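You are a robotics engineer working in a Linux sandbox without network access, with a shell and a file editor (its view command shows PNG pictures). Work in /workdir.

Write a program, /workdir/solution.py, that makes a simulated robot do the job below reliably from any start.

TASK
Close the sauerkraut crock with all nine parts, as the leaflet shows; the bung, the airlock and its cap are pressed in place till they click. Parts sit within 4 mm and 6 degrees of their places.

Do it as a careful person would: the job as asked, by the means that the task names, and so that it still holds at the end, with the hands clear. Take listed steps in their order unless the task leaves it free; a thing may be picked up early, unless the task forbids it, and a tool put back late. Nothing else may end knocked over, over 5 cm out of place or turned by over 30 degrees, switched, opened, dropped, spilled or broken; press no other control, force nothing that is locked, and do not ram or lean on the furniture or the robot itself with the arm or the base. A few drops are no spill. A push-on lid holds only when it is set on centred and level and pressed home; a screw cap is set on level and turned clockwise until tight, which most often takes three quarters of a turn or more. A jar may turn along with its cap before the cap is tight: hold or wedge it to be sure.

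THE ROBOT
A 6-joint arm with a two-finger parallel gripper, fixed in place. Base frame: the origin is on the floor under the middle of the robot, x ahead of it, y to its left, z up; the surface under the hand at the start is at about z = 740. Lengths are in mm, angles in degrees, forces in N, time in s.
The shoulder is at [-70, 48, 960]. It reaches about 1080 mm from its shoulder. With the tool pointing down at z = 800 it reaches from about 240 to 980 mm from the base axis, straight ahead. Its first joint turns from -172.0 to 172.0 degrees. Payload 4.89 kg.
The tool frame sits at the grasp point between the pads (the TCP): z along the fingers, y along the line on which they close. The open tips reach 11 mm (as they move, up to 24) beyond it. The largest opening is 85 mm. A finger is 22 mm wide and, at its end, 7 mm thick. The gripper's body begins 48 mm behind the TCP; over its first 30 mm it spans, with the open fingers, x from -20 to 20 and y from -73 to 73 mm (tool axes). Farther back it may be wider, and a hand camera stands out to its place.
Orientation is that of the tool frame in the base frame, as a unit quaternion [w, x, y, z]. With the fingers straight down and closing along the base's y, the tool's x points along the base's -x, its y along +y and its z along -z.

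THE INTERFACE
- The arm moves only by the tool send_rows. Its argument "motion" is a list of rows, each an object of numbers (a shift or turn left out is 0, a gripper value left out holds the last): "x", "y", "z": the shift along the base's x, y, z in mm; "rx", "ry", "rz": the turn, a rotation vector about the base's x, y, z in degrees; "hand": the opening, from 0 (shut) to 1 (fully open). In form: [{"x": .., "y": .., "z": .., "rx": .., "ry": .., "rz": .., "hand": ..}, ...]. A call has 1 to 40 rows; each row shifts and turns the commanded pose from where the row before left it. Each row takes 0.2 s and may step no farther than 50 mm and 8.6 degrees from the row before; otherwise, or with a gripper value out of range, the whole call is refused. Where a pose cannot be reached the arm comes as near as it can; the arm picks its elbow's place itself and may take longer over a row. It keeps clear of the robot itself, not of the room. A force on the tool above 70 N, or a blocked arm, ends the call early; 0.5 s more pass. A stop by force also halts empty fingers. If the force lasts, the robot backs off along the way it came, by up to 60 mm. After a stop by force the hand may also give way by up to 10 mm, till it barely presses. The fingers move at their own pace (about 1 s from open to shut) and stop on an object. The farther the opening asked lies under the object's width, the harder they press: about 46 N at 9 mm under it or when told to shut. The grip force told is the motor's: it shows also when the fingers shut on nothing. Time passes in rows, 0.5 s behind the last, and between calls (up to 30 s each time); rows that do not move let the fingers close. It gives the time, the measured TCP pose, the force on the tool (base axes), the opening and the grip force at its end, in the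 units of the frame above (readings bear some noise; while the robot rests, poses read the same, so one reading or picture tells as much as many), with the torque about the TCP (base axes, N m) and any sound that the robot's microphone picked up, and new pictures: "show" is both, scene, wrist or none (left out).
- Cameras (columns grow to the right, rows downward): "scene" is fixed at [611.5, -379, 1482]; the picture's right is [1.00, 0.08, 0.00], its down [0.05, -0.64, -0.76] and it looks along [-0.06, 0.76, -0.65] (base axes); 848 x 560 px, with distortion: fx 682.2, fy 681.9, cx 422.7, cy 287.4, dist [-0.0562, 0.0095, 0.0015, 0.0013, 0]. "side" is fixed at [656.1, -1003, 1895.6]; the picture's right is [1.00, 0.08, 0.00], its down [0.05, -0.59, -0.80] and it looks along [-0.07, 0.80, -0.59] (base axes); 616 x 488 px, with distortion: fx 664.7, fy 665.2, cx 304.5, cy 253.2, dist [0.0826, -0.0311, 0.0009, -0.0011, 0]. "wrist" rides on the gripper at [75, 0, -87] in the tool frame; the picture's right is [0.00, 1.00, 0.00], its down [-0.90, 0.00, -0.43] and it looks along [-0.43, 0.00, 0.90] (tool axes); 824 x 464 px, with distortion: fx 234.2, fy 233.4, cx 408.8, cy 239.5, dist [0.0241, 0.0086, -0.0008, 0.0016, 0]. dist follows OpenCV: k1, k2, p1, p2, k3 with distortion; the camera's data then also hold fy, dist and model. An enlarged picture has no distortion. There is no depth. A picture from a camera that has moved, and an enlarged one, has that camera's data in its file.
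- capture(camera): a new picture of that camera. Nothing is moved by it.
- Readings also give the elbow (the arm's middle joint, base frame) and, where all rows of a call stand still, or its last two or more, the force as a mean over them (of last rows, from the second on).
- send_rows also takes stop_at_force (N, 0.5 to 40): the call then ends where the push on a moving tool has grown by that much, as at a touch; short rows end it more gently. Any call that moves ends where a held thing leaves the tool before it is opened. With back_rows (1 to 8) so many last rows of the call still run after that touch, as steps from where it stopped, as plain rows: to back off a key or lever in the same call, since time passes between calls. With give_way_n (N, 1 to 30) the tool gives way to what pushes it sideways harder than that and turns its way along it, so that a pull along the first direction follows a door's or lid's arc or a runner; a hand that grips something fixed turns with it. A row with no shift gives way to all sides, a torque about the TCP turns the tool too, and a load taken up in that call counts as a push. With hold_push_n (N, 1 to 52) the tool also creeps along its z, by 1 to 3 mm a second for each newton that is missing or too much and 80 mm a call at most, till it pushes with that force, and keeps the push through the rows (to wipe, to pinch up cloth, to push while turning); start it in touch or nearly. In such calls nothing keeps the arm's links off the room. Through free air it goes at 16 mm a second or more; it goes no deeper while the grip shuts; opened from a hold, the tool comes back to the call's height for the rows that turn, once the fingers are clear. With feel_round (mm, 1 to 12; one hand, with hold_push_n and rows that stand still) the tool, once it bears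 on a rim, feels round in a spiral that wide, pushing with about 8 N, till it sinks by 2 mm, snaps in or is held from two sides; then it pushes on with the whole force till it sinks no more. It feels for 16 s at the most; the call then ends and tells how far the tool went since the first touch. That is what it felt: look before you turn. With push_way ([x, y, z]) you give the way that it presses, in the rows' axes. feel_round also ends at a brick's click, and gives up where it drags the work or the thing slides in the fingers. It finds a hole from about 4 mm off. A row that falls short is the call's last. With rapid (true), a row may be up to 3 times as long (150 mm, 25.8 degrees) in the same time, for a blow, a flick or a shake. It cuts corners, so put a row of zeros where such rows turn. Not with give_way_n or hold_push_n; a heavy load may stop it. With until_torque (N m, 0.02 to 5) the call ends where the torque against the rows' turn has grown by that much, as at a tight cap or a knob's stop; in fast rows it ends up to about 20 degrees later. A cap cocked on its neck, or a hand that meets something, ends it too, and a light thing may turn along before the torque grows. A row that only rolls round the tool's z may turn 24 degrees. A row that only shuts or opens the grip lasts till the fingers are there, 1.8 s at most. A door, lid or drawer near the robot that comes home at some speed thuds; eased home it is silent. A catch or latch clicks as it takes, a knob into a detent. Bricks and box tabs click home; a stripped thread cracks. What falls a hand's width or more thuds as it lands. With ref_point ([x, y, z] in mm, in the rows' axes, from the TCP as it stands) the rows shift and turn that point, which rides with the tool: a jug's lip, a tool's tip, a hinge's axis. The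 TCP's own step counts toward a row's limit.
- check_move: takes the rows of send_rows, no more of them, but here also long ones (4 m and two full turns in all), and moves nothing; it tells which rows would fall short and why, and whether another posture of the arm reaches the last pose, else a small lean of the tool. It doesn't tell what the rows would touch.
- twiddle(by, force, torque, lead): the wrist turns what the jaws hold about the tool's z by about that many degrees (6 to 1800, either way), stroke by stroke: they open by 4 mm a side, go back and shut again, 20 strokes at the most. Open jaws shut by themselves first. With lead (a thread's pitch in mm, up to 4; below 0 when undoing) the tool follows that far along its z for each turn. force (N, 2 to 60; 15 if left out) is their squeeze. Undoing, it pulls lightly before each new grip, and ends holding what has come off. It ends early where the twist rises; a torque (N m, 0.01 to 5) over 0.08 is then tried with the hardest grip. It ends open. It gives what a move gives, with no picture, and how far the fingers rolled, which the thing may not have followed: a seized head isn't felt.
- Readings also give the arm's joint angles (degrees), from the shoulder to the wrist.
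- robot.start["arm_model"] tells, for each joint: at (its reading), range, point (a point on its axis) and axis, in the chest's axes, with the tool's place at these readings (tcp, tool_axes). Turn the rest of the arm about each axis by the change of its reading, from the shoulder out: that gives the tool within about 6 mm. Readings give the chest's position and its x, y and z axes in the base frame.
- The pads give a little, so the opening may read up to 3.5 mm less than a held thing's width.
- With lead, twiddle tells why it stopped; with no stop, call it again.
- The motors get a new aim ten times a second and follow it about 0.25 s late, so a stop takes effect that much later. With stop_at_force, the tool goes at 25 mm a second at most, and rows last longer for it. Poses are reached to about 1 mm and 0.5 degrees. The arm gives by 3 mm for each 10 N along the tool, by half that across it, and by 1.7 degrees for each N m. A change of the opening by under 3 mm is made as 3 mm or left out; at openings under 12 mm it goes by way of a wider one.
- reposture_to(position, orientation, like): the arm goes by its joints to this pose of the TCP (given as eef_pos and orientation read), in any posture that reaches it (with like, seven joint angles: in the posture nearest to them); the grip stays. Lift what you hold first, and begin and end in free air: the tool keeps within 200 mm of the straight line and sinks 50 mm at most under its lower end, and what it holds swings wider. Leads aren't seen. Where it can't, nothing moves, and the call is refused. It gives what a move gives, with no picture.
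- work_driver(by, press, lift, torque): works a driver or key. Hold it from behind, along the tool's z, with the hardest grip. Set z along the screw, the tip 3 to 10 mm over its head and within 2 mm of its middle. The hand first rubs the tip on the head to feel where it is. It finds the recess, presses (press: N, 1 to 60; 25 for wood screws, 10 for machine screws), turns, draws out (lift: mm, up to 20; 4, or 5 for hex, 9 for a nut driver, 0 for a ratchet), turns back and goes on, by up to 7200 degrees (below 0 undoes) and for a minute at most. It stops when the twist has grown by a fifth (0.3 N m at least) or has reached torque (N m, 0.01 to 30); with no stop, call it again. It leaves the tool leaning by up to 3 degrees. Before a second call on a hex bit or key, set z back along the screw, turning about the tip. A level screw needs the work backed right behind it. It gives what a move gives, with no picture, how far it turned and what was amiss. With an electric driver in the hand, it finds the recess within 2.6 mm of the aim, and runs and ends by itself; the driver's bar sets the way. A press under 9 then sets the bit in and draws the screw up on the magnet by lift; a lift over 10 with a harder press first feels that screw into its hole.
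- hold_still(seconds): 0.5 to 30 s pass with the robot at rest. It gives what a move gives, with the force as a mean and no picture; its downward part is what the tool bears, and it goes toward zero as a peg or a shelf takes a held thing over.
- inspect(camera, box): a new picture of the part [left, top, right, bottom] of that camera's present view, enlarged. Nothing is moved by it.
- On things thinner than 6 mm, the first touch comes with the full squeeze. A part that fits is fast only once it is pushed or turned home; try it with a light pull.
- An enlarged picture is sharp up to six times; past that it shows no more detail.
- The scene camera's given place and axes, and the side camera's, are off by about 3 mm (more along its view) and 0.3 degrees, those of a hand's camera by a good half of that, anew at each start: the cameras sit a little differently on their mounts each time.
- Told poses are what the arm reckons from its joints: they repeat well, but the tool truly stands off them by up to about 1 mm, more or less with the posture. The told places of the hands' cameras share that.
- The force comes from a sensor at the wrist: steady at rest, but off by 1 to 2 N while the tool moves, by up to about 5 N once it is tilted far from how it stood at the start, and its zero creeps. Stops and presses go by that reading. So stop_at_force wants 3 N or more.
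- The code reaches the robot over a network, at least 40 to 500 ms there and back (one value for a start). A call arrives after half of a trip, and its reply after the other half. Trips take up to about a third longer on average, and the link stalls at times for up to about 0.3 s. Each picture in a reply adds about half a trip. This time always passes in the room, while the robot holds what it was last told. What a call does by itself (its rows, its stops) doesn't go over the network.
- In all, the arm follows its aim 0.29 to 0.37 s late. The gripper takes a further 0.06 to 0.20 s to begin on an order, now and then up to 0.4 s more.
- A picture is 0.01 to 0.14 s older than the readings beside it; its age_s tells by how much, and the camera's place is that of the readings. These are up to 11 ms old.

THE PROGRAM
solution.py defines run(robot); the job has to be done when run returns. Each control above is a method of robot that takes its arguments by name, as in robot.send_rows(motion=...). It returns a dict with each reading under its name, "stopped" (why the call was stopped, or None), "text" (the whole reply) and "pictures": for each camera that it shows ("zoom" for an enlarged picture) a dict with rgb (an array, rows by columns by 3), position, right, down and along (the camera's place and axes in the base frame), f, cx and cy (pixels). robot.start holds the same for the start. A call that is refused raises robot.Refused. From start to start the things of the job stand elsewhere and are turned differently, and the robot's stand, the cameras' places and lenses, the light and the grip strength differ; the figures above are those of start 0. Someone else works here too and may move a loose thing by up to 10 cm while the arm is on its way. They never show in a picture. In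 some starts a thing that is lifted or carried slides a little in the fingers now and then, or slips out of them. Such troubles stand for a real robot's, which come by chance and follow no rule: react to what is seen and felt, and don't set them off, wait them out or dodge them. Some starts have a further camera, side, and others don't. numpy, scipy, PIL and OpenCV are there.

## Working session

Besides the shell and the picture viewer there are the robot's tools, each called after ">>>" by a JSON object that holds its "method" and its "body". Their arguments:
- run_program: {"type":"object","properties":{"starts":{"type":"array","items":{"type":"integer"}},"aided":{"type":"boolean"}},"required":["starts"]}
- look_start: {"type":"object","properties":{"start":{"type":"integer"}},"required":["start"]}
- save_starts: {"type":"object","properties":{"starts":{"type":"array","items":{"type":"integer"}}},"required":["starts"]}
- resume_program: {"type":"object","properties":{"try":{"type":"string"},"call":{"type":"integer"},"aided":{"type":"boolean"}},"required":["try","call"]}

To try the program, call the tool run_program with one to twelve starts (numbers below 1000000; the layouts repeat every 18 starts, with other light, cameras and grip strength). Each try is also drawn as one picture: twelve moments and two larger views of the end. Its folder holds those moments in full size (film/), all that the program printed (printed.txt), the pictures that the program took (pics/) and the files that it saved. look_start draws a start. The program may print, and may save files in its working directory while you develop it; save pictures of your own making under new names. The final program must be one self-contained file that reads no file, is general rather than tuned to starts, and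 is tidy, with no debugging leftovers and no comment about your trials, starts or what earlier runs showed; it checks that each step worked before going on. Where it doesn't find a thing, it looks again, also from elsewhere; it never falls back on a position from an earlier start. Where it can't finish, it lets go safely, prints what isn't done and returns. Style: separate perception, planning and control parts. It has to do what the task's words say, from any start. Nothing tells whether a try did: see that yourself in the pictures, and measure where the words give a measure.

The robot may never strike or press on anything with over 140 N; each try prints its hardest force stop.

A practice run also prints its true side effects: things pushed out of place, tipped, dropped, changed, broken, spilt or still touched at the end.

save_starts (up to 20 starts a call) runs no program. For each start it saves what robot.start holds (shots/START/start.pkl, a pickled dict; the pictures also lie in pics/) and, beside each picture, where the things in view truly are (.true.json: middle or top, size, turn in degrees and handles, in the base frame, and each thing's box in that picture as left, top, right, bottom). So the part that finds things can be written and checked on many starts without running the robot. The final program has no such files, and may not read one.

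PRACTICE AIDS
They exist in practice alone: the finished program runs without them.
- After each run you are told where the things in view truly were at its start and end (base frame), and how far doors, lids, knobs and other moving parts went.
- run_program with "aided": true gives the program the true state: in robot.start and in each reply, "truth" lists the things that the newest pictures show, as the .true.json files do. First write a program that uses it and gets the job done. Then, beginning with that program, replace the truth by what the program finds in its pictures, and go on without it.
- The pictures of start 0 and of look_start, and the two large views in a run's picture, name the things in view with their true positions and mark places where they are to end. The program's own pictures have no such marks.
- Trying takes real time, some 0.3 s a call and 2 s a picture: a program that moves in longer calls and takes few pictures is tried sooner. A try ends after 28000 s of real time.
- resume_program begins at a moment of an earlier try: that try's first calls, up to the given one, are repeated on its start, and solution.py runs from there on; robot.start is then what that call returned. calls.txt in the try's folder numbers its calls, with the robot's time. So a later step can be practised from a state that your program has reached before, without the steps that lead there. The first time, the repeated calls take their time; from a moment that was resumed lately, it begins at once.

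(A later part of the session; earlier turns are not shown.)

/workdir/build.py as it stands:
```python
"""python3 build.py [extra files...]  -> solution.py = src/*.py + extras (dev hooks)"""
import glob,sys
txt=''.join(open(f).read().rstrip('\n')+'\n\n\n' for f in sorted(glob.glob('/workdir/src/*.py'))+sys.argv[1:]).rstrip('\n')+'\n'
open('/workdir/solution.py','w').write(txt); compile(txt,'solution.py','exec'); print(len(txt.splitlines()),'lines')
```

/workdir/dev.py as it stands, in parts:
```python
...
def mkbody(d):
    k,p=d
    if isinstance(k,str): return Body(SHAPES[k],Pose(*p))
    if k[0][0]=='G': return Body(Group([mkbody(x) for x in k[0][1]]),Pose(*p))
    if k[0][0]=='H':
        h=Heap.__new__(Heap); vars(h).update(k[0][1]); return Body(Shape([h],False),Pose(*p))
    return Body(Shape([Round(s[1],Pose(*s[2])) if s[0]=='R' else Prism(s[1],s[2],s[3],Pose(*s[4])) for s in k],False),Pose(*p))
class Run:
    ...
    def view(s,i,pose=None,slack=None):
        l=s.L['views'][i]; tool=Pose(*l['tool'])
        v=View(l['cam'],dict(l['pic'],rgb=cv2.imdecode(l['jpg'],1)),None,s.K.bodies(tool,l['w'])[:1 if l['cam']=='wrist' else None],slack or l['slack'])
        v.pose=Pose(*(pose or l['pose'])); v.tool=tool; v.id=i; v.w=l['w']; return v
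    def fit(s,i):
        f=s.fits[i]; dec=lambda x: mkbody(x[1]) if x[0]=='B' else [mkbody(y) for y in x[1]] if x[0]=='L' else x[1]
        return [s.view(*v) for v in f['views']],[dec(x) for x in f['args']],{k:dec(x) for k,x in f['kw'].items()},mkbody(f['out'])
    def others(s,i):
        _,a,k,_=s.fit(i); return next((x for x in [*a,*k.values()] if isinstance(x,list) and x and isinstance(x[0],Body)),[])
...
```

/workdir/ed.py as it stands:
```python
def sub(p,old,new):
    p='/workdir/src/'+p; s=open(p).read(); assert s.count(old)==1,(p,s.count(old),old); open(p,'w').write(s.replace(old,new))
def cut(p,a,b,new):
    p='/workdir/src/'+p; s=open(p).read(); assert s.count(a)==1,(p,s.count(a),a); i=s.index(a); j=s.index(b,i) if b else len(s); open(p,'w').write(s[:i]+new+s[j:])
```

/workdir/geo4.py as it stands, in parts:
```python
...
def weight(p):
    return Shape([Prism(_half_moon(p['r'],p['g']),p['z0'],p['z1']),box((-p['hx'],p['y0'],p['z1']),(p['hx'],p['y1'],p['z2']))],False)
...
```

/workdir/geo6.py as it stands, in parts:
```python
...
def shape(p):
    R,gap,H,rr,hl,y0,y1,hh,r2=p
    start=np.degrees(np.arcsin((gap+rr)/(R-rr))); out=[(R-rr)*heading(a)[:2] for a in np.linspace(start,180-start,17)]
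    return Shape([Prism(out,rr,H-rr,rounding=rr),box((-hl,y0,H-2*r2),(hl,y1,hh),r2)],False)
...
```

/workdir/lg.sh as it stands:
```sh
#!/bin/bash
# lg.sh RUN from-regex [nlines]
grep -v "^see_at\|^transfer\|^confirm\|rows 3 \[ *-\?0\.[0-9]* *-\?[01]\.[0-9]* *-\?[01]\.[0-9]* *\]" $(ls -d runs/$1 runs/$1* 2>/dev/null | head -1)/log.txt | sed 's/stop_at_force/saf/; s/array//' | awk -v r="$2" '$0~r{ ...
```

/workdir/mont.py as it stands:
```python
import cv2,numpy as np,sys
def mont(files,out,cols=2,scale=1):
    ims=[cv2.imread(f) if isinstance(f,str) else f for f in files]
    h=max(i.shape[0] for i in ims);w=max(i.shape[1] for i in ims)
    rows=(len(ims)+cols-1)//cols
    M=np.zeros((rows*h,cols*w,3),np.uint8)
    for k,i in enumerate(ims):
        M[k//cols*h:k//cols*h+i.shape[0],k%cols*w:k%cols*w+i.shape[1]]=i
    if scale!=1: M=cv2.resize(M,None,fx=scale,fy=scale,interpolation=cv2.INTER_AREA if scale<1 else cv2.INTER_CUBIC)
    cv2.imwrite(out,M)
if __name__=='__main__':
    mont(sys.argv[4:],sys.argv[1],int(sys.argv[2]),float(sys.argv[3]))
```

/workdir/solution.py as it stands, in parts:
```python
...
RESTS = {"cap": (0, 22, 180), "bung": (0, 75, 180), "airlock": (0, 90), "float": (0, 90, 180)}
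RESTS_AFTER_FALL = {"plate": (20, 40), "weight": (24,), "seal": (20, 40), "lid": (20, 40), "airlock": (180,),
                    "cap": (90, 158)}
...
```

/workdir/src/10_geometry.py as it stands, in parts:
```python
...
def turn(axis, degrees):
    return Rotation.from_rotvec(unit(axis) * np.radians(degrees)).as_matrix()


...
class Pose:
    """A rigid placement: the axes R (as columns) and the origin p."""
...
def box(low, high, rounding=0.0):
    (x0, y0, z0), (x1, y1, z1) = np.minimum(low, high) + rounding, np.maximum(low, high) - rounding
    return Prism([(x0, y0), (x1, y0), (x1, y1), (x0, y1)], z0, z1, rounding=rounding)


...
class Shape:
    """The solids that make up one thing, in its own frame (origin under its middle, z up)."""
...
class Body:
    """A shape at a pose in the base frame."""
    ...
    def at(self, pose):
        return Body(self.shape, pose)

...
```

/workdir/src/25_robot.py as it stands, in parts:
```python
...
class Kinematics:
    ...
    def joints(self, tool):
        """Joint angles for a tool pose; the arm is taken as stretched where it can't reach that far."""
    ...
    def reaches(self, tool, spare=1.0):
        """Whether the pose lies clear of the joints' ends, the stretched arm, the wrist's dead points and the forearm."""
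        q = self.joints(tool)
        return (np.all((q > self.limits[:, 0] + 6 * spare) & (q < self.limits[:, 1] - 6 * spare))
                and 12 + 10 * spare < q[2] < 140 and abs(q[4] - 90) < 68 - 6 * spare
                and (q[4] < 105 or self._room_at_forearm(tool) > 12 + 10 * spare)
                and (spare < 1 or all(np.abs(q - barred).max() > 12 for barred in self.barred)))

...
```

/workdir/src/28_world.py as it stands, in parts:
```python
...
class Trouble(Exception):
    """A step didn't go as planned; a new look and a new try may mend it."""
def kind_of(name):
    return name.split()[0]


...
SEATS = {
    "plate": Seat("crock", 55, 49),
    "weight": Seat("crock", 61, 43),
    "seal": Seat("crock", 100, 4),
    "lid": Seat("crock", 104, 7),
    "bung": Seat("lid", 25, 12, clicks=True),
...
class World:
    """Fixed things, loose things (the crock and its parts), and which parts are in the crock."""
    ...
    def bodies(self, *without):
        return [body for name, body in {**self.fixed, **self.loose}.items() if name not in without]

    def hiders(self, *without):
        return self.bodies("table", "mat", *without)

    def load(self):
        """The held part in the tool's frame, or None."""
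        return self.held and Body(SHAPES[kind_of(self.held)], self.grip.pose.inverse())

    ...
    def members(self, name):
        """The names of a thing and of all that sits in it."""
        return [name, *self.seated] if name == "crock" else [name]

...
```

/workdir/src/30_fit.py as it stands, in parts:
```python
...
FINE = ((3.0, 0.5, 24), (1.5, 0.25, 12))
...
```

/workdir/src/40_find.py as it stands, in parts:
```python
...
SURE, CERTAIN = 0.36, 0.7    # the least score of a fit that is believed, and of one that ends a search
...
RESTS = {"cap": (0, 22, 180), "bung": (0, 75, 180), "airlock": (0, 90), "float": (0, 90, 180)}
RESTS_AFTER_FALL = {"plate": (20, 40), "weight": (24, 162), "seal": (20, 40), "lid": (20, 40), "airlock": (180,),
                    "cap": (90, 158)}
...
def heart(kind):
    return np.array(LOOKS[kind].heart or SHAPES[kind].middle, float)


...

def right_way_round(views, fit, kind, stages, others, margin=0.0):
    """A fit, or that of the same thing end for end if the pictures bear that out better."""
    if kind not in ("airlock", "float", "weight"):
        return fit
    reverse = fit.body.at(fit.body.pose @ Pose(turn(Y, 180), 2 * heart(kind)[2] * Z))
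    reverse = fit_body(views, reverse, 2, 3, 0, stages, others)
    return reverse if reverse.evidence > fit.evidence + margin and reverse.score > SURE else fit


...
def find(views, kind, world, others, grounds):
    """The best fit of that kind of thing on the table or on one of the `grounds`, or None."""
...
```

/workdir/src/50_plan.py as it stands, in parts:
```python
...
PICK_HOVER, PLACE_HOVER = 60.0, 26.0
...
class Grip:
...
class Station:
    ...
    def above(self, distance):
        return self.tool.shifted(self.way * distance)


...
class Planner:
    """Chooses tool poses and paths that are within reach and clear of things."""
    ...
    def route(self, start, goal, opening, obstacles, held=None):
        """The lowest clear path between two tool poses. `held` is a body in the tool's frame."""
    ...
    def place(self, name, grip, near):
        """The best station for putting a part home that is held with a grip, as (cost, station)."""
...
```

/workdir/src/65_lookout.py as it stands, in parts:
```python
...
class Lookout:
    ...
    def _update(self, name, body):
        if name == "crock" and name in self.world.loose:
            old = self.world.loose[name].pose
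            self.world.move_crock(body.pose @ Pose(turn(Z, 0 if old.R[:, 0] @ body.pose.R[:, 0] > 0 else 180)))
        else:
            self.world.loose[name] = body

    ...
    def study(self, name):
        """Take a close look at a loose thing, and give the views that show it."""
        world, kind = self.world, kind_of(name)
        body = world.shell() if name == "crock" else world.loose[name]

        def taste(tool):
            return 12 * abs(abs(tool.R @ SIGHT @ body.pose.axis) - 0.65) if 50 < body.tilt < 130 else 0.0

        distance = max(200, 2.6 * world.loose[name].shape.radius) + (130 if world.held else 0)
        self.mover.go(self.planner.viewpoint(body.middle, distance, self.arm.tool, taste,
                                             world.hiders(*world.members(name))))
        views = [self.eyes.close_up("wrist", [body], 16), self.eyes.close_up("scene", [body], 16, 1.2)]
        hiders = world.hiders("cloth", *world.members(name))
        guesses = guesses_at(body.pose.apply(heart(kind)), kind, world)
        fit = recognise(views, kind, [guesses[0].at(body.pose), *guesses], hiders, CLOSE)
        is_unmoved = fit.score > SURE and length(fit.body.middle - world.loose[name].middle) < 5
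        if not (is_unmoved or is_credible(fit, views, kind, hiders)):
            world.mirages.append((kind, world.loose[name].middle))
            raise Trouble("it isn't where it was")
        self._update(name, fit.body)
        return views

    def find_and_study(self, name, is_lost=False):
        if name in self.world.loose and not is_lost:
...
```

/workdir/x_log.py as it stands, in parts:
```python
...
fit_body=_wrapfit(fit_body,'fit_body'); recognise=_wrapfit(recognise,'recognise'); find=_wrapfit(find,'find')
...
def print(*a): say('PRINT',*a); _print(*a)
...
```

```bash
cd /workdir && python3 - <<'E'
from ed import *
sub('40_find.py','"weight": (24, 162)','"weight": (24,)')
sub('40_find.py','''def right_way_round(views, fit, kind, stages, others, margin=0.0):
    """A fit, or that of the same thing end for end if the pictures bear that out better."""
    if kind not in ("airlock", "float", "weight"):
        return fit
    reverse = fit.body.at(fit.body.pose @ Pose(turn(Y, 180), 2 * heart(kind)[2] * Z))
    reverse = fit_body(views, reverse, 2, 3, 0, stages, others)
    return reverse if reverse.evidence > fit.evidence + margin and reverse.score > SURE else fit
''','''def end_for_end(body, kind):
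    return body.at(body.pose @ Pose(turn(Y, 180), 2 * heart(kind)[2] * Z))


def right_way_round(views, fit, kind, stages, others, margin=0.0):
    """A fit, or that of the same thing end for end if the pictures bear that out better."""
    if kind not in ("airlock", "float"):
        return fit
    reverse = fit_body(views, end_for_end(fit.body, kind), 2, 3, 0, stages, others)
    return reverse if reverse.evidence > fit.evidence + margin and reverse.score > SURE else fit


def right_side_up(views, weight, others):
    """A weight that lies aslant and shows no handle on top is lying on that handle."""
    upright = weight if weight.tilt < 90 else end_for_end(weight, "weight")
    slab, handle = (Body(Shape([solid], round_about_z=False), upright.pose) for solid in weight.shape.solids)
    if upright.tilt > 16 and fit_body(views, handle, 0.3, 0.3, 0.3, FINE[:1], [slab, *others]).score < 0.33:
        return end_for_end(upright, "weight")
    return upright
''')
sub('65_lookout.py','''            raise Trouble("it isn't where it was")
        self._update(name, fit.body)
''','''            raise Trouble("it isn't where it was")
        if kind == "weight" and name in world.handled:
            fit.body = right_side_up(views, fit.body, hiders)
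        self._update(name, fit.body)
''')
E
cat t7.py; cat t14.py; cat t15.py
```

```text
from dev import *
import dev, multiprocessing as mp
def truth(i): return pickle.load(open('truths.pkl','rb'))[i%18]
def setup(r):
    sn=next(s for s in r.L['snaps'] if s['fn']=='study_crock'); V=[]
    for i,l in enumerate(r.L['views']):
        if l['call']<=sn['call'] and l['slack'] in(0.8,1.5):
            v=r.view(i); v.pose=v.told@(Pose(*sn['mounts']['wrist']) if v.camera=='wrist' else Pose()); V.append(v)
    W=World(); W.fixed['mat']=mkbody(r.fits[0]['out'])
    lk=Lookout.__new__(Lookout); lk.world=W; lk.eyes=Eyes.__new__(Eyes); lk.eyes.mounts={'scene':Pose(),'wrist':Pose()}; lk.eyes.gains={}; lk.whole=r.view(0,slack=3)
    return V,W,lk
def mosaic(V,W,name):
    ch=Chart(W.fixed['mat'].pose,(380,-200),(720,200),3); acc=0; n=0; ch.points[...,2]+=15
    for v in V:
        s=ch.seen(v,[])[...,None]; acc=acc+np.dstack([ch.sample(v,v.rgb[:,:,c]) for c in (2,1,0)])*s; n=n+s
    im=(acc/np.maximum(n,1)).astype(np.uint8)
    if 'cloth' in W.fixed:
        t=(W.fixed['cloth'].shape.solids[0]._top(W.fixed['mat'].pose.local(ch.points.reshape(-1,3)))>-6).reshape(im.shape[:2]).astype(np.uint8); im[(t-cv2.erode(t,np.ones((3,3))))>0]=(255,0,255)
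    cv2.imwrite(f'/tmp/m_{name}.png',im[::-1])
def one(d):
    r=Run(d); V,W,lk=setup(r); T=truth(int(d.split('start')[1])); out=[]; t0=time.process_time(); sc={}; f0=dev.find; fb=dev.fit_body; g=[]
    def ff(v,k,*a):
        f=f0(v,k,*a); sc[k]=f.score if f else 0; return f
    def fbb(v,b,*a,**k):
        f=fb(v,b,*a,**k)
        if isinstance(b.shape,Group): g.append(f'G{len(b.shape.bodies)} {f.score:.2f} {np.round(f.body.middle-b.middle,1)}')
        return f
    dev.find=ff; dev.fit_body=fbb; lk.identify(V,lk.whole); dev.find=f0; dev.fit_body=fb; es=[]
    for n in ('crock',)+ORDER:
        ms=[m for m in W.loose if kind_of(m)==kind_of(n)]
        e=min([length(W.loose[m].middle-T[n]['centre']) for m in ms]+[999]); es.append(e)
        if e>6: out.append(f'{n}:{e:.0f}')
    mosaic(V,W,d[5:])
    return f"{d[5:]} {time.process_time()-t0:.0f}s {g[0][:7] if g else ''} L{W.fixed['mat'].pose.local(W.fixed['leaflet'].pose.p).round()} med {np.median(es):.1f} "+' '.join(f'{k[:2]}{s*100:.0f}' for k,s in sc.items())+' BAD '*bool(out)+' '.join(out)
if __name__=='__main__':
    ds=[d for a in sys.argv[1:] for d in sorted(glob.glob(f'runs/{a}*')) if glob.glob(d+'/log.pkl')]
    with mp.Pool(2) as p:
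        for s in p.imap(one,ds): print(s)
# offline planning for upended parts
from dev import *
r=Run('017_start45')
for name in ('bung','airlock','float','cap'):
    sn=next(s for s in r.L['snaps'] if s['fn']=='fetch' and s['args']==[name])
    W=World(); W.fixed={k:mkbody(b) for k,b in sn['fixed'].items()}; W.loose={k:mkbody(b) for k,b in sn['loose'].items()}; W.seated=sn['seated']
    P=Planner(W,r.K,np.array([611,-379,1482.])); near=Pose(*sn['tool']); b=Body(SHAPES[name],Pose(turn(X,180),(730,330,752+SHAPES[name].height))); W.loose[name]=b
    for i in range(3):
        t=time.time(); g,s=P.transfer(name,near,P.place); t1=time.time()-t
        if g: print(name,'direct pitch %.0f'%angle_between(g.pose.axis,-Z),'%.0fs'%t1); break
        g,s=P.transfer(name,near,P.rest)
        if not g: print(name,'none'); break
        st=P.rest(name,g,s.tool)[1]; W.loose[name]=Body(SHAPES[name],st.tool@g.pose.inverse())
        print(name,'rest: lean %.0f %.0f tilt %.0f'%(angle_between(s.tool.axis,-Z),angle_between(st.tool.axis,-Z),W.loose[name].tilt),'%.0fs %.0fs'%(t1,time.time()-t))
# replay the last failing route of a run
from dev import *
def world_at(r,sn):
    W=World(); W.fixed={k:mkbody(b) for k,b in sn['fixed'].items()}; W.loose={k:mkbody(b) for k,b in sn['loose'].items()}; W.seated=list(sn['seated'])
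    W.held=sn['held']; W.grip=sn['grip'] and Grip(Pose(*sn['grip'][0]),sn['grip'][1],1,2); return W,Planner(W,r.K,np.array([611,-379,1482.]))
if __name__=='__main__':
  for n in sys.argv[1:]:
    r=Run(n); sn=[s for s in r.L['snaps'] if s['fn'] in('line_up','study')][-1]; W,P=world_at(r,sn); tool=Pose(*sn['tool'])
    print(n,sn['fn'],sn['args'],'held',W.held,tool.p,'w',sn['w'],'joints',r.K.joints(tool),'reach',r.K.reaches(tool,.3))
    held=W.held and Body(SHAPES[kind_of(W.held)],W.grip.pose.inverse())
    print('  room',{k:round(P.room(tool,sn['w'],[b],held),1) for k,b in {**W.fixed,**W.loose}.items() if k!=W.held and P.room(tool,sn['w'],[b],held)<25})
    if W.held:
        st=P.place(W.held,W.grip,tool)[1]; g=st.above(SEATS[kind_of(W.held)].entry+PLACE_HOVER); print('  goal',g.p,r.K.joints(g),P.room(g,sn['w'],W.bodies(W.held),held))
```

```bash
cd /workdir && export OMP_NUM_THREADS=1 && cat > t15.py <<'E'
# replay the last failing route of a run
from dev import *
def world_at(r,sn):
    W=World(); W.fixed={k:mkbody(b) for k,b in sn['fixed'].items()}; W.loose={k:mkbody(b) for k,b in sn['loose'].items()}; W.seated=list(sn['seated'])
    W.held=sn['held']; W.grip=sn['grip'] and Grip(Pose(*sn['grip'][0]),sn['grip'][1],1,2); return W,Planner(W,r.K,np.array([611,-379,1482.]))
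if __name__=='__main__':
  for n in sys.argv[1:]:
    r=Run(n); sn=[s for s in r.L['snaps'] if s['fn'] in('line_up',)][-1]; W,P=world_at(r,sn); tool=Pose(*sn['tool'])
    print(n,sn['fn'],sn['args'],'held',W.held,tool.p,'w',sn['w'],'joints',r.K.joints(tool),'reach',r.K.reaches(tool,.3))
    held=W.load()
    st=P.place(W.held,W.grip,tool)[1]; g=st.above(SEATS[kind_of(W.held)].entry+PLACE_HOVER)
    unknown = Body(Shape([box((-750, -450, 0), (750, 400, 45))]), W.fixed["mat"].pose)
    t=time.time()
    try: path=P.route(tool,g,sn['w'],W.bodies(W.held)+[unknown],held); print('  ok',len(path),max(p.p[2] for p in path),'%.1fs'%(time.time()-t))
    except Trouble as e: print('  FAIL',e,'%.1fs'%(time.time()-t))
E
for s in 36 42 44 47 50 52; do echo == $s; grep -E "PRINT|INJECT" runs/021_start$s/log.txt | tail -6 | cut -c1-150; done; python3 t15.py 021_start52 021_start42 021_start44 021_start50 021_start47 021_start36; python3 t14.py
```

```text
== 36
PRINT weight 1: the fingers didn't close on it as they should
PRINT weight 1: the fingers didn't close on it as they should
PRINT weight 1: the fingers didn't close on it as they should
PRINT weight 1: the fingers didn't close on it as they should
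PRINT Stopping: gave up on the weight 1.
PRINT Not done: weight 1, weight 2, seal, lid, bung, airlock, float, cap.
== 42
PRINT weight 2: no clear way for the arm
PRINT weight 2: no clear way for the arm
PRINT weight 2: no clear way for the arm
PRINT Stopping: gave up on the weight 2.
PRINT The hand couldn't draw back: no clear way for the arm.
PRINT Not done: weight 2, seal, lid, bung, airlock, float, cap.
== 44
PRINT weight 1: no clear way for the arm
PRINT weight 1: no clear way for the arm
PRINT weight 1: no clear way for the arm
PRINT weight 1: no clear way for the arm
PRINT Stopping: gave up on the weight 1.
PRINT Not done: weight 1, weight 2, seal, lid, bung, airlock, float, cap.
== 47
PRINT seal: it isn't where it was; looking again
PRINT seal: it isn't in sight
PRINT seal: it isn't where it was; looking again
PRINT seal: it isn't in sight
PRINT Stopping: gave up on the seal.
PRINT Not done: seal, lid, bung, airlock, float, cap.
== 50
PRINT airlock: no clear way for the arm; looking again
PRINT airlock: no clear way for the arm
PRINT airlock: no clear way for the arm; looking again
PRINT airlock: no clear way for the arm
PRINT Stopping: gave up on the airlock.
PRINT Not done: airlock, float, cap.
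== 52
PRINT plate: no clear way for the arm
PRINT plate: no clear way for the arm
PRINT plate: no clear way for the arm
PRINT Stopping: gave up on the plate.
PRINT The hand couldn't draw back: no clear way for the arm.
PRINT Not done: plate, weight 1, weight 2, seal, lid, bung, airlock, float, cap.
021_start52 line_up ['plate'] held plate [425.  623.9 854.2] w 16.0 joints [ 49.08  39.34  80.03 119.24  90.3  -92.23] reach True
  ok 10 923.6044830079456 0.6s
021_start42 line_up ['weight 2'] held weight 2 [511.3 589.2 854. ] w 36.0 joints [ 42.3   41.5   76.37 118.44  90.44  -3.75] reach True
  ok 8 925.2801534308402 0.5s
021_start44 line_up ['weight 1'] held weight 1 [400.3 397.2 850.6] w 35.9 joints [  33.62   14.94  124.99  150.18   88.   -126.9 ] reach True
  ok 7 922.6612009759925 0.4s
021_start50 line_up ['airlock'] held airlock [763.3 175.9 833.8] w 36.0 joints [ 16.33  52.49  65.53 100.42 132.36 115.13] reach True
  ok 29 987.1559074133522 0.1s
021_start47 line_up ['seal'] held seal [167.8 733.4 843.3] w 8.4 joints [ 71.1   42.37  76.3  118.35  89.61  82.46] reach True
  ok 15 912.0446168629566 0.0s
021_start36 line_up ['weight 1'] held weight 1 [393.7 812.4 857. ] w 12.1 joints [ 58.92  63.55  33.77  97.02  90.14 -20.21] reach True
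  ok 17 922.596761135514 0.0s
bung rest: lean 55 50 tilt 75 3s 9s
bung direct pitch 45 1s
airlock rest: lean 35 55 tilt 90 2s 5s
airlock direct pitch 55 1s
float rest: lean 35 55 tilt 90 4s 13s
float direct pitch 70 1s
cap rest: lean 35 55 tilt 90 3s 8s
cap direct pitch 55 1s
```

```bash
cd /workdir && export OMP_NUM_THREADS=1 && timeout 550 python3 t7.py 017
```

```text
017_start45 26s G6 0.76 L[-189.  141.   10.] med 1.8 cr85 li85 pl76 se85 ca82 bu85 we77 ai73 ho80 fl80
017_start46 46s G6 0.65 L[-189.  149.   10.] med 1.9 cr79 li79 pl75 se80 ca84 bu77 we72 ai66 ho75 fl81
017_start47 23s G6 0.65 L[-191.  141.   13.] med 1.9 cr80 li82 pl76 se80 ca82 bu79 we79 ai75 ho0 fl73
017_start48 31s G6 0.71 L[-191.  144.    9.] med 2.9 cr80 li76 pl71 se76 ca81 bu80 we77 ai77 ho81 fl63
017_start49 47s G6 0.65 L[-188.  142.    7.] med 2.1 cr74 li79 pl72 se80 ca75 bu82 we71 ai65 ho76 fl77
017_start50 25s G6 0.74 L[-189.  147.    3.] med 1.7 cr83 li79 pl77 se82 ca86 bu84 we85 ai71 ho77 fl78
017_start51 37s G6 0.73 L[-192.  142.    9.] med 2.2 cr77 li80 pl75 se83 ca82 bu83 we79 ai65 ho38 fl75
017_start53 55s G6 0.68 L[-189.  148.   11.] med 1.7 cr71 li75 pl70 se78 ca78 bu79 we78 ai63 ho75 fl65
```

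```bash
cd /workdir && export OMP_NUM_THREADS=1 && cat > t17.py <<'E'
from dev import *
from t15 import world_at
for d in sorted(glob.glob('runs/021*')):
    r=Run(d)
    for i,f in enumerate(r.fits):
        if f['out'][0]!='weight' or f['fn']!='recognise' or f['score']<0.36: continue
        V,a,kw,b=r.fit(i); o=r.others(i); c=right_side_up(V,b,o)
        print(d[5:],i,'%.2f tilt %.0f -> %.0f'%(f['score'],b.tilt,c.tilt))
r=Run('021_start47')
fs=[i for i,f in enumerate(r.fits) if f['fn']=='find' and f['out'][0]=='seal']; print(fs)
sns=[s for s in r.L['snaps'] if s['fn']=='spot' and s['args']==['seal']]
print(len(sns),[s['call'] for s in sns])
sn=sns[-1]; W,P=world_at(r,sn); W.handled={'seal','plate','weight 1','weight 2'}
V=[]
for i,l in enumerate(r.L['views']):
    if sn['call']-22<l['call']<=sn['call'] and l['slack'] in (0.8,1.5):
        v=r.view(i); v.gains=sn['gains'][v.camera]; V.append(v)
print(len(V)); t=time.time()
f=find(V,'seal',W,W.hiders('seal'),[W.fixed['mat']]+[W.loose[o] for o in W.members('crock')])
print(time.time()-t, f and (f.score,f.body.middle,f.body.tilt))
T=[t for l in r.L['views'][-30:] if l['truth'] for t in l['truth'] if 'seal' in t['name']]; print(T[-1:])
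E
python3 t17.py
```

```text
021_start36 40 0.66 tilt 0 -> 0
021_start36 43 0.68 tilt 22 -> 158
021_start36 45 0.64 tilt 22 -> 158
021_start36 47 0.64 tilt 22 -> 158
021_start36 49 0.64 tilt 22 -> 158
021_start36 51 0.64 tilt 22 -> 158
021_start36 53 0.64 tilt 22 -> 158
021_start36 55 0.65 tilt 22 -> 158
021_start42 34 0.78 tilt 7 -> 7
021_start42 37 0.78 tilt 10 -> 10
021_start42 39 0.36 tilt 13 -> 13
021_start42 41 0.72 tilt 0 -> 0
021_start42 48 0.71 tilt 2 -> 2
021_start42 51 0.68 tilt 4 -> 4
021_start44 41 0.77 tilt 7 -> 7
021_start44 44 0.79 tilt 12 -> 12
021_start47 33 0.72 tilt 11 -> 11
021_start47 36 0.77 tilt 1 -> 1
021_start47 46 0.74 tilt 2 -> 2
021_start47 49 0.79 tilt 1 -> 1
021_start47 56 0.83 tilt 0 -> 0
021_start50 34 0.63 tilt 1 -> 1
021_start50 37 0.61 tilt 15 -> 15
021_start50 41 0.70 tilt 1 -> 1
021_start50 48 0.62 tilt 1 -> 1
021_start50 51 0.55 tilt 1 -> 1
021_start50 58 0.74 tilt 1 -> 1
[7, 14, 66, 69]
15 [18, 18, 198, 214, 214, 221, 231, 241, 257, 264, 280, 287, 303, 310, 326]
12
21.782296657562256 (np.float64(0.7979834446945672), array([348.55, 461.4 , 816.99]), 58.079426162956594)
[{'name': 'crock seal', 'centre': [349.0, 462.0, 817.0], 'size': [147.0, 147.0, 11.0], 'yaw': -38.0, 'tilt': 58, 'foot_top_z': [744.0, 889.0]}]
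```

```bash
cd /workdir && python3 build.py x_log.py && tail -3 solution.py | cut -c1-100 && rm -rf runs/016_* runs/014_*
```

```text
2311 lines
    try: _JOB[0]=Job(_Spy(robot)); _JOB[0].run()
    except Exception as e: say(traceback.format_exc()); print('EXC',repr(e))
    finally: import resource; say('end cpu',time.process_time()-_T0,'MB',resource.getrusage(0).ru_ma
```

>>> {"method": "run_program", "body": {"starts": [54,55,56,57,58,59,60,70]}}

```text
start 54: the program ran to its end; ended at 595 s after 341 calls; force stops 0; side effects: none; picture: runs/022_start54/film.png
truly, at the start (base frame, mm): sauerkraut crock middle [521.0, 354.0, 800.0], turned -143.0 degrees; press plate middle [515.0, 699.0, 770.0], turned -45.0 degrees; half-moon weight middle [603.0, 550.0, 769.0], turned -11.0 degrees; half-moon weight middle [392.0, 814.0, 769.0], turned 80.0 degrees; crock seal middle [348.0, 595.0, 757.0], turned -172.0 degrees; crock lid middle [948.0, 344.0, 770.0], turned -25.0 degrees; airlock float middle [658.0, 289.0, 769.0], turned -153.0 degrees; rubber bung middle [852.0, 128.0, 752.0], turned -116.0 degrees; airlock middle [702.0, 332.0, 770.0], turned 140.0 degrees; airlock cap middle [740.0, 153.0, 752.0], turned -73.0 degrees
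truly, at the end (base frame, mm): sauerkraut crock middle [521.0, 354.0, 800.0], turned -143.0 degrees; press plate middle [518.0, 351.0, 821.0], turned -64.0 degrees; half-moon weight middle [496.0, 377.0, 826.0], turned 38.0 degrees; half-moon weight middle [539.0, 322.0, 825.0], turned -142.0 degrees; crock seal middle [516.0, 349.0, 853.0], turned 121.0 degrees; crock lid middle [515.0, 348.0, 870.0], turned -7.0 degrees; airlock float middle [508.0, 341.0, 924.0], turned -73.0 degrees; rubber bung middle [513.0, 346.0, 889.0], turned -14.0 degrees; airlock middle [511.0, 344.0, 915.0], turned 51.0 degrees; airlock cap middle [508.0, 341.0, 947.0], turned -12.0 degrees
The crock is closed.

start 55: the program ran to its end; ended at 756 s after 364 calls; force stops 0; side effects: none; picture: runs/022_start55/film.png
truly, at the start (base frame, mm): sauerkraut crock middle [523.0, 523.0, 804.0], turned -45.0 degrees; press plate middle [444.0, 699.0, 770.0], turned -45.0 degrees; half-moon weight middle [379.0, 481.0, 769.0], turned -55.0 degrees; half-moon weight middle [366.0, 826.0, 769.0], turned -45.0 degrees; crock seal middle [218.0, 653.0, 757.0], turned -123.0 degrees; crock lid middle [775.0, 468.0, 770.0], turned -126.0 degrees; airlock float middle [597.0, 219.0, 757.0], turned 94.0 degrees; rubber bung middle [768.0, 153.0, 764.0], turned 113.0 degrees; airlock middle [683.0, 219.0, 770.0], turned -139.0 degrees; airlock cap middle [637.0, 265.0, 758.0], turned 166.0 degrees
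truly, at the end (base frame, mm): sauerkraut crock middle [523.0, 523.0, 804.0], turned -45.0 degrees; press plate middle [523.0, 524.0, 825.0], turned 7.0 degrees; half-moon weight middle [498.0, 499.0, 830.0], turned 136.0 degrees; half-moon weight middle [548.0, 549.0, 830.0], turned -44.0 degrees; crock seal middle [524.0, 524.0, 857.0], turned -146.0 degrees; crock lid middle [523.0, 524.0, 874.0], turned -20.0 degrees; airlock float middle [524.0, 524.0, 929.0], turned 124.0 degrees; rubber bung middle [523.0, 524.0, 893.0], turned -160.0 degrees; airlock middle [523.0, 524.0, 919.0], turned -16.0 degrees; airlock cap middle [523.0, 524.0, 951.0], turned -138.0 degrees
lid: stopped in row 3: the held thing left the tool; the commanded pose is now the measured one
The crock is closed.

start 56: the program ran to its end; ended at 661 s after 340 calls; force stops 0; side effects: none; picture: runs/022_start56/film.png
truly, at the start (base frame, mm): sauerkraut crock middle [417.0, 559.0, 804.0], turned -45.0 degrees; press plate middle [338.0, 734.0, 770.0], turned -45.0 degrees; half-moon weight middle [264.0, 446.0, 763.0], turned 29.0 degrees; half-moon weight middle [260.0, 861.0, 769.0], turned -45.0 degrees; crock seal middle [166.0, 746.0, 757.0], turned -45.0 degrees; crock lid middle [691.0, 431.0, 770.0], turned -106.0 degrees; airlock float middle [483.0, 243.0, 757.0], turned 15.0 degrees; rubber bung middle [661.0, 149.0, 754.0], turned -139.0 degrees; airlock middle [568.0, 345.0, 770.0], turned -66.0 degrees; airlock cap middle [594.0, 188.0, 758.0], turned 20.0 degrees
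truly, at the end (base frame, mm): sauerkraut crock middle [417.0, 559.0, 804.0], turned -45.0 degrees; press plate middle [418.0, 559.0, 825.0], turned -104.0 degrees; half-moon weight middle [442.0, 582.0, 830.0], turned -45.0 degrees; half-moon weight middle [392.0, 534.0, 830.0], turned 134.0 degrees; crock seal middle [417.0, 559.0, 857.0], turned -32.0 degrees; crock lid middle [417.0, 559.0, 874.0], turned -124.0 degrees; airlock float middle [417.0, 560.0, 929.0], turned 36.0 degrees; rubber bung middle [417.0, 559.0, 893.0], turned 163.0 degrees; airlock middle [417.0, 559.0, 919.0], turned 103.0 degrees; airlock cap middle [417.0, 559.0, 951.0], turned 84.0 degrees
The crock is closed.

start 57: the program ran to its end; ended at 642 s after 401 calls; force stops 0; side effects: none; picture: runs/022_start57/film.png
truly, at the start (base frame, mm): sauerkraut crock middle [597.0, 550.0, 804.0], turned 87.0 degrees; press plate middle [515.0, 769.0, 770.0], turned -45.0 degrees; half-moon weight middle [363.0, 550.0, 762.0], turned -134.0 degrees; half-moon weight middle [437.0, 897.0, 769.0], turned -45.0 degrees; crock seal middle [343.0, 781.0, 757.0], turned -45.0 degrees; crock lid middle [896.0, 373.0, 770.0], turned -67.0 degrees; airlock float middle [687.0, 391.0, 769.0], turned -106.0 degrees; rubber bung middle [819.0, 262.0, 764.0], turned 139.0 degrees; airlock middle [763.0, 126.0, 758.0], turned 67.0 degrees; airlock cap middle [622.0, 303.0, 746.0], turned 33.0 degrees
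truly, at the end (base frame, mm): sauerkraut crock middle [597.0, 550.0, 804.0], turned 87.0 degrees; press plate middle [596.0, 551.0, 825.0], turned -38.0 degrees; half-moon weight middle [561.0, 553.0, 830.0], turned 87.0 degrees; half-moon weight middle [631.0, 549.0, 830.0], turned -92.0 degrees; crock seal middle [597.0, 550.0, 857.0], turned -87.0 degrees; crock lid middle [598.0, 551.0, 874.0], turned 0.0 degrees; airlock float middle [597.0, 551.0, 929.0], turned -167.0 degrees; rubber bung middle [598.0, 551.0, 893.0], turned 148.0 degrees; airlock middle [598.0, 551.0, 919.0], turned 57.0 degrees; airlock cap middle [598.0, 551.0, 951.0], turned 17.0 degrees
lid: stopped in row 12: the held thing left the tool; the commanded pose is now the measured one
float: the fingers didn't close on it as they should
float: it isn't where it was; looking again
The crock is closed.

start 58: the program ran to its end; ended at 549 s after 273 calls; force stops 0; side effects: none; picture: runs/022_start58/film.png
truly, at the start (base frame, mm): sauerkraut crock middle [459.0, 271.0, 800.0], turned 58.0 degrees; press plate middle [556.0, 476.0, 770.0], turned 68.0 degrees; half-moon weight middle [375.0, 450.0, 769.0], turned 131.0 degrees; half-moon weight middle [401.0, 720.0, 769.0], turned -45.0 degrees; crock seal middle [307.0, 605.0, 757.0], turned -45.0 degrees; crock lid middle [761.0, 342.0, 770.0], turned 167.0 degrees; airlock float middle [672.0, 214.0, 769.0], turned -109.0 degrees; rubber bung middle [706.0, 33.0, 752.0], turned 41.0 degrees; airlock middle [688.0, 102.0, 770.0], turned -88.0 degrees; airlock cap middle [791.0, 44.0, 758.0], turned 73.0 degrees
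truly, at the end (base frame, mm): sauerkraut crock middle [459.0, 271.0, 800.0], turned 58.0 degrees; press plate middle [457.0, 269.0, 821.0], turned 95.0 degrees; half-moon weight middle [427.0, 288.0, 825.0], turned 58.0 degrees; half-moon weight middle [488.0, 249.0, 827.0], turned -122.0 degrees; crock seal middle [455.0, 267.0, 853.0], turned -89.0 degrees; crock lid middle [455.0, 265.0, 870.0], turned -128.0 degrees; airlock float middle [672.0, 214.0, 769.0], turned -109.0 degrees; rubber bung middle [707.0, 33.0, 752.0], turned 43.0 degrees; airlock middle [678.0, 52.0, 758.0], turned -88.0 degrees; airlock cap middle [791.0, 44.0, 758.0], turned 73.0 degrees
plate: the fingers didn't close on it as they should
plate: it isn't where it was; looking again
bung: the fingers met something
bung: the fingers met something
bung: the fingers met something
bung: the fingers met something
bung: the fingers met something
bung: the fingers met something
bung: the fingers met something
bung: the fingers met something
Stopping: gave up on the bung.
Not done: bung, airlock, float, cap.

start 59: the program ran to its end; ended at 591 s after 339 calls; force stops 1, the hardest at 70 N; side effects: none; picture: runs/022_start59/film.png
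truly, at the start (base frame, mm): sauerkraut crock middle [531.0, 473.0, 804.0], turned -29.0 degrees; press plate middle [479.0, 734.0, 770.0], turned -45.0 degrees; half-moon weight middle [384.0, 617.0, 769.0], turned -45.0 degrees; half-moon weight middle [402.0, 861.0, 769.0], turned -45.0 degrees; crock seal middle [308.0, 746.0, 757.0], turned -45.0 degrees; crock lid middle [872.0, 449.0, 770.0], turned -16.0 degrees; airlock float middle [668.0, 191.0, 757.0], turned -13.0 degrees; rubber bung middle [644.0, 255.0, 752.0], turned -147.0 degrees; airlock middle [708.0, 350.0, 770.0], turned 5.0 degrees; airlock cap middle [616.0, 111.0, 746.0], turned 23.0 degrees
truly, at the end (base frame, mm): sauerkraut crock middle [531.0, 473.0, 804.0], turned -29.0 degrees; press plate middle [531.0, 473.0, 825.0], turned -75.0 degrees; half-moon weight middle [549.0, 504.0, 830.0], turned -29.0 degrees; half-moon weight middle [514.0, 442.0, 830.0], turned 151.0 degrees; crock seal middle [532.0, 474.0, 857.0], turned -75.0 degrees; crock lid middle [532.0, 474.0, 874.0], turned -70.0 degrees; airlock float middle [532.0, 472.0, 929.0], turned 30.0 degrees; rubber bung middle [532.0, 473.0, 893.0], turned 173.0 degrees; airlock middle [532.0, 473.0, 919.0], turned 98.0 degrees; airlock cap middle [532.0, 473.0, 951.0], turned 87.0 degrees
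The crock is closed.

start 60: the program ran to its end; ended at 597 s after 338 calls; force stops 1, the hardest at 70 N; side effects: none; picture: runs/022_start60/film.png
truly, at the start (base frame, mm): sauerkraut crock middle [558.0, 443.0, 804.0], turned -45.0 degrees; press plate middle [479.0, 663.0, 770.0], turned -45.0 degrees; half-moon weight middle [486.0, 282.0, 761.0], turned 98.0 degrees; half-moon weight middle [401.0, 791.0, 769.0], turned -45.0 degrees; crock seal middle [307.0, 675.0, 757.0], turned -45.0 degrees; crock lid middle [891.0, 379.0, 768.0], turned -54.0 degrees; airlock float middle [696.0, 311.0, 769.0], turned 86.0 degrees; rubber bung middle [651.0, 279.0, 764.0], turned -97.0 degrees; airlock middle [528.0, 209.0, 758.0], turned -5.0 degrees; airlock cap middle [675.0, 46.0, 746.0], turned -3.0 degrees; green work board middle [580.0, 467.0, 754.0], turned -45.0 degrees
truly, at the end (base frame, mm): sauerkraut crock middle [558.0, 444.0, 804.0], turned -45.0 degrees; press plate middle [558.0, 444.0, 825.0], turned -26.0 degrees; half-moon weight middle [533.0, 419.0, 830.0], turned 135.0 degrees; half-moon weight middle [583.0, 469.0, 830.0], turned -45.0 degrees; crock seal middle [557.0, 444.0, 857.0], turned -64.0 degrees; crock lid middle [557.0, 444.0, 874.0], turned -30.0 degrees; airlock float middle [558.0, 444.0, 929.0], turned 126.0 degrees; rubber bung middle [557.0, 444.0, 893.0], turned -41.0 degrees; airlock middle [557.0, 444.0, 919.0], turned 50.0 degrees; airlock cap middle [557.0, 444.0, 951.0], turned 57.0 degrees; green work board middle [580.0, 467.0, 754.0], turned -45.0 degrees
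The crock is closed.

start 70: the program ran to its end; ended at 611 s after 361 calls; force stops 0; side effects: none; picture: runs/022_start70/film.png
truly, at the start (base frame, mm): sauerkraut crock middle [483.0, 499.0, 804.0], turned -132.0 degrees; press plate middle [409.0, 663.0, 770.0], turned -45.0 degrees; half-moon weight middle [297.0, 430.0, 763.0], turned 78.0 degrees; half-moon weight middle [331.0, 791.0, 769.0], turned -45.0 degrees; crock seal middle [192.0, 614.0, 757.0], turned 91.0 degrees; crock lid middle [778.0, 416.0, 768.0], turned -108.0 degrees; airlock float middle [721.0, 128.0, 769.0], turned -147.0 degrees; rubber bung middle [514.0, 217.0, 752.0], turned 57.0 degrees; airlock middle [582.0, 70.0, 758.0], turned 77.0 degrees; airlock cap middle [681.0, 85.0, 755.0], turned 44.0 degrees; checked towel middle [109.0, 845.0, 764.0], its own corners [[-25.0, 833.0, 745.0], [86.0, 831.0, 741.0], [187.0, 934.0, 741.0], [209.0, 792.0, 742.0]], 16% lying open
truly, at the end (base frame, mm): sauerkraut crock middle [483.0, 499.0, 804.0], turned -132.0 degrees; press plate middle [483.0, 499.0, 825.0], turned -62.0 degrees; half-moon weight middle [456.0, 522.0, 830.0], turned 49.0 degrees; half-moon weight middle [510.0, 476.0, 830.0], turned -131.0 degrees; crock seal middle [482.0, 500.0, 857.0], turned 79.0 degrees; crock lid middle [483.0, 499.0, 874.0], turned -85.0 degrees; airlock float middle [485.0, 500.0, 929.0], turned -66.0 degrees; rubber bung middle [483.0, 499.0, 893.0], turned 35.0 degrees; airlock middle [483.0, 499.0, 919.0], turned -11.0 degrees; airlock cap middle [483.0, 499.0, 951.0], turned 114.0 degrees; checked towel middle [109.0, 845.0, 764.0], its own corners [[-25.0, 833.0, 745.0], [86.0, 831.0, 741.0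], [187.0, 934.0, 741.0], [209.0, 792.0, 742.0]], 16% lying open
seal: stopped in row 5: the held thing left the tool; the commanded pose is now the measured one
The crock is closed.
```

```bash
cd /workdir && ./lg.sh 022_start58 "^install bung" 42 | cut -c1-220; grep -n "airlock" runs/022_start58/log.txt | head -8 | cut -c1-200
```

```text
install bung [call 176, cpu 48]
fetch bung [call 176, cpu 48]
study bung [call 176, cpu 48]
   #177 t376.8 rows 16 [ 262.2 -247.  -105.7]   -> [708.4   9.3 855.2] F [-0.3 -0.1 -0.3] w 85.10 0.10  
  fit70 recognise bung v [71, 72] 0.62 [0.84, 0.39] mid [707.2  32.5 751.5] tilt 0.3 yaw 0.0 
   grip pitch 0 w 30 p [-0.  0. 38.] lean 0 open 48
take bung [call 179, cpu 49]
   #180 t381.2 rows 6 [ -0.8  23.1 -17.7]   -> [707.2  32.4 837.7] F [-0.4 -0.2 -0.4] w 85.10 0.00  
  fit71 fit_body bung v [71, 72, 73, 74] 0.54 [0.85, 0.37, 0.6, 0.33] mid [707.   32.5 751.6] tilt 0.3 yaw 0.0 moved [-0.2 -0.1  0.1] 0.1deg
   #183 t384.7 rows 2 [0. 0. 0.] hand 48.0  -> [707.2  32.4 837.8] F [-0.4 -0.3 -0.3] w 48.40 0.00  
   #184 t386.4 rows 3 [  0.2   0.  -20.2]   -> [707.2  32.4 817.5] F [-0.5 -0.1 -0.2] w 48.40 0.10  
   #185 t389.1 rows 10 [ -0.1   0.1 -39.9]  {'saf': 6} -> [707.5  32.1 793.5] F [-1.   0.   1.5] w 48.40 0.50 TOUCH 
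TROUBLE in take the fingers met something
PRINT bung: the fingers met something
recover the fingers met something [call 185, cpu 49]
   #186 t391.1 rows 4 [-0.   0.1 18. ]   -> [707.1  32.8 811.3] F [-0.4  0.1 -0.5] w 48.40 0.10  
   #187 t392.9 rows 4 [ 0.4 -0.4 26.3]   -> [708.1  32.3 837.4] F [-0.4  0.  -0.6] w 48.40 0.10  
   #188 t395.0 rows 2 [0. 0. 0.] hand 85.0  -> [708.1  32.4 837.3] F [-0.4  0.1 -0.5] w 85.10 0.10  
fetch bung [call 188, cpu 49]
study bung [call 188, cpu 49]
   #189 t397.5 rows 6 [ -1.1 -23.2  19.9]   -> [706.8   9.2 857.6] F [-0.6 -0.  -0.1] w 85.10 0.00  
  fit72 recognise bung v [75, 76] 0.63 [0.86, 0.4] mid [707.   32.6 751.4] tilt 0.4 yaw 0.0 
   grip pitch 0 w 30 p [-0.  0. 38.] lean 0 open 48
take bung [call 191, cpu 50]
   #192 t402.1 rows 6 [  0.8  23.2 -20.3]   -> [707.5  32.2 837.1] F [-0.6 -0.3 -0.3] w 85.10 0.00  
  fit73 fit_body bung v [75, 76, 77, 78] 0.55 [0.85, 0.39, 0.61, 0.33] mid [707.1  32.2 751.5] tilt 0.5 yaw 0.0 moved [ 0.  -0.4  0.2] 0.2deg
   #195 t405.6 rows 2 [0. 0. 0.] hand 48.0  -> [707.5  32.2 837.2] F [-0.7 -0.4 -0.3] w 48.40 0.00  
   #196 t407.2 rows 3 [  0.1  -0.2 -19.7]   -> [707.6  32.1 817.1] F [-0.4 -0.1  0.2] w 48.40 0.20  
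   #197 t409.9 rows 10 [ -0.3   0.  -39.6]  {'saf': 6} -> [707.9  31.8 794.2] F [-1.   0.   1.2] w 48.40 0.20 TOUCH 
TROUBLE in take the fingers met something
PRINT bung: the fingers met something
recover the fingers met something [call 197, cpu 51]
   #198 t411.6 rows 3 [-0.1  0.1 18. ]   -> [707.9  32.1 811.7] F [-0.4 -0.9 -0.6] w 48.40 0.20  
   #199 t413.5 rows 4 [-0.2 -0.1 25.8]   -> [707.   32.4 837.5] F [-0.5 -0.3 -0.3] w 48.40 0.00  
   #200 t415.6 rows 2 [0. 0. 0.] hand 85.0  -> [707.   32.4 837.4] F [-0.4 -0.3 -0.5] w 85.10 0.10  
fetch bung [call 200, cpu 51]
study bung [call 200, cpu 51]
   #201 t418.1 rows 6 [  0.1 -23.5  19.7]   -> [707.    8.7 857.7] F [-0.1  0.  -0.4] w 85.10 0.00  
  fit74 recognise bung v [79, 80] 0.63 [0.87, 0.39] mid [707.2  32.5 751.3] tilt 0.3 yaw 0.0 
   grip pitch 0 w 30 p [-0.  0. 38.] lean 0 open 48
take bung [call 203, cpu 52]
   #204 t422.9 rows 6 [  0.7  23.7 -20.5]   -> [707.8  32.2 836.9] F [-0.6 -0.1 -0.4] w 85.10 0.00  
40:spot airlock [call 18, cpu 23]
41:  fit19 find airlock v 12 0.73 [0.92, 0.72, 0.65, 0.63] mid [689.2 101.8 768.8] tilt 90.4 yaw -89.6 
441:PRINT Not done: bung, airlock, float, cap.
```

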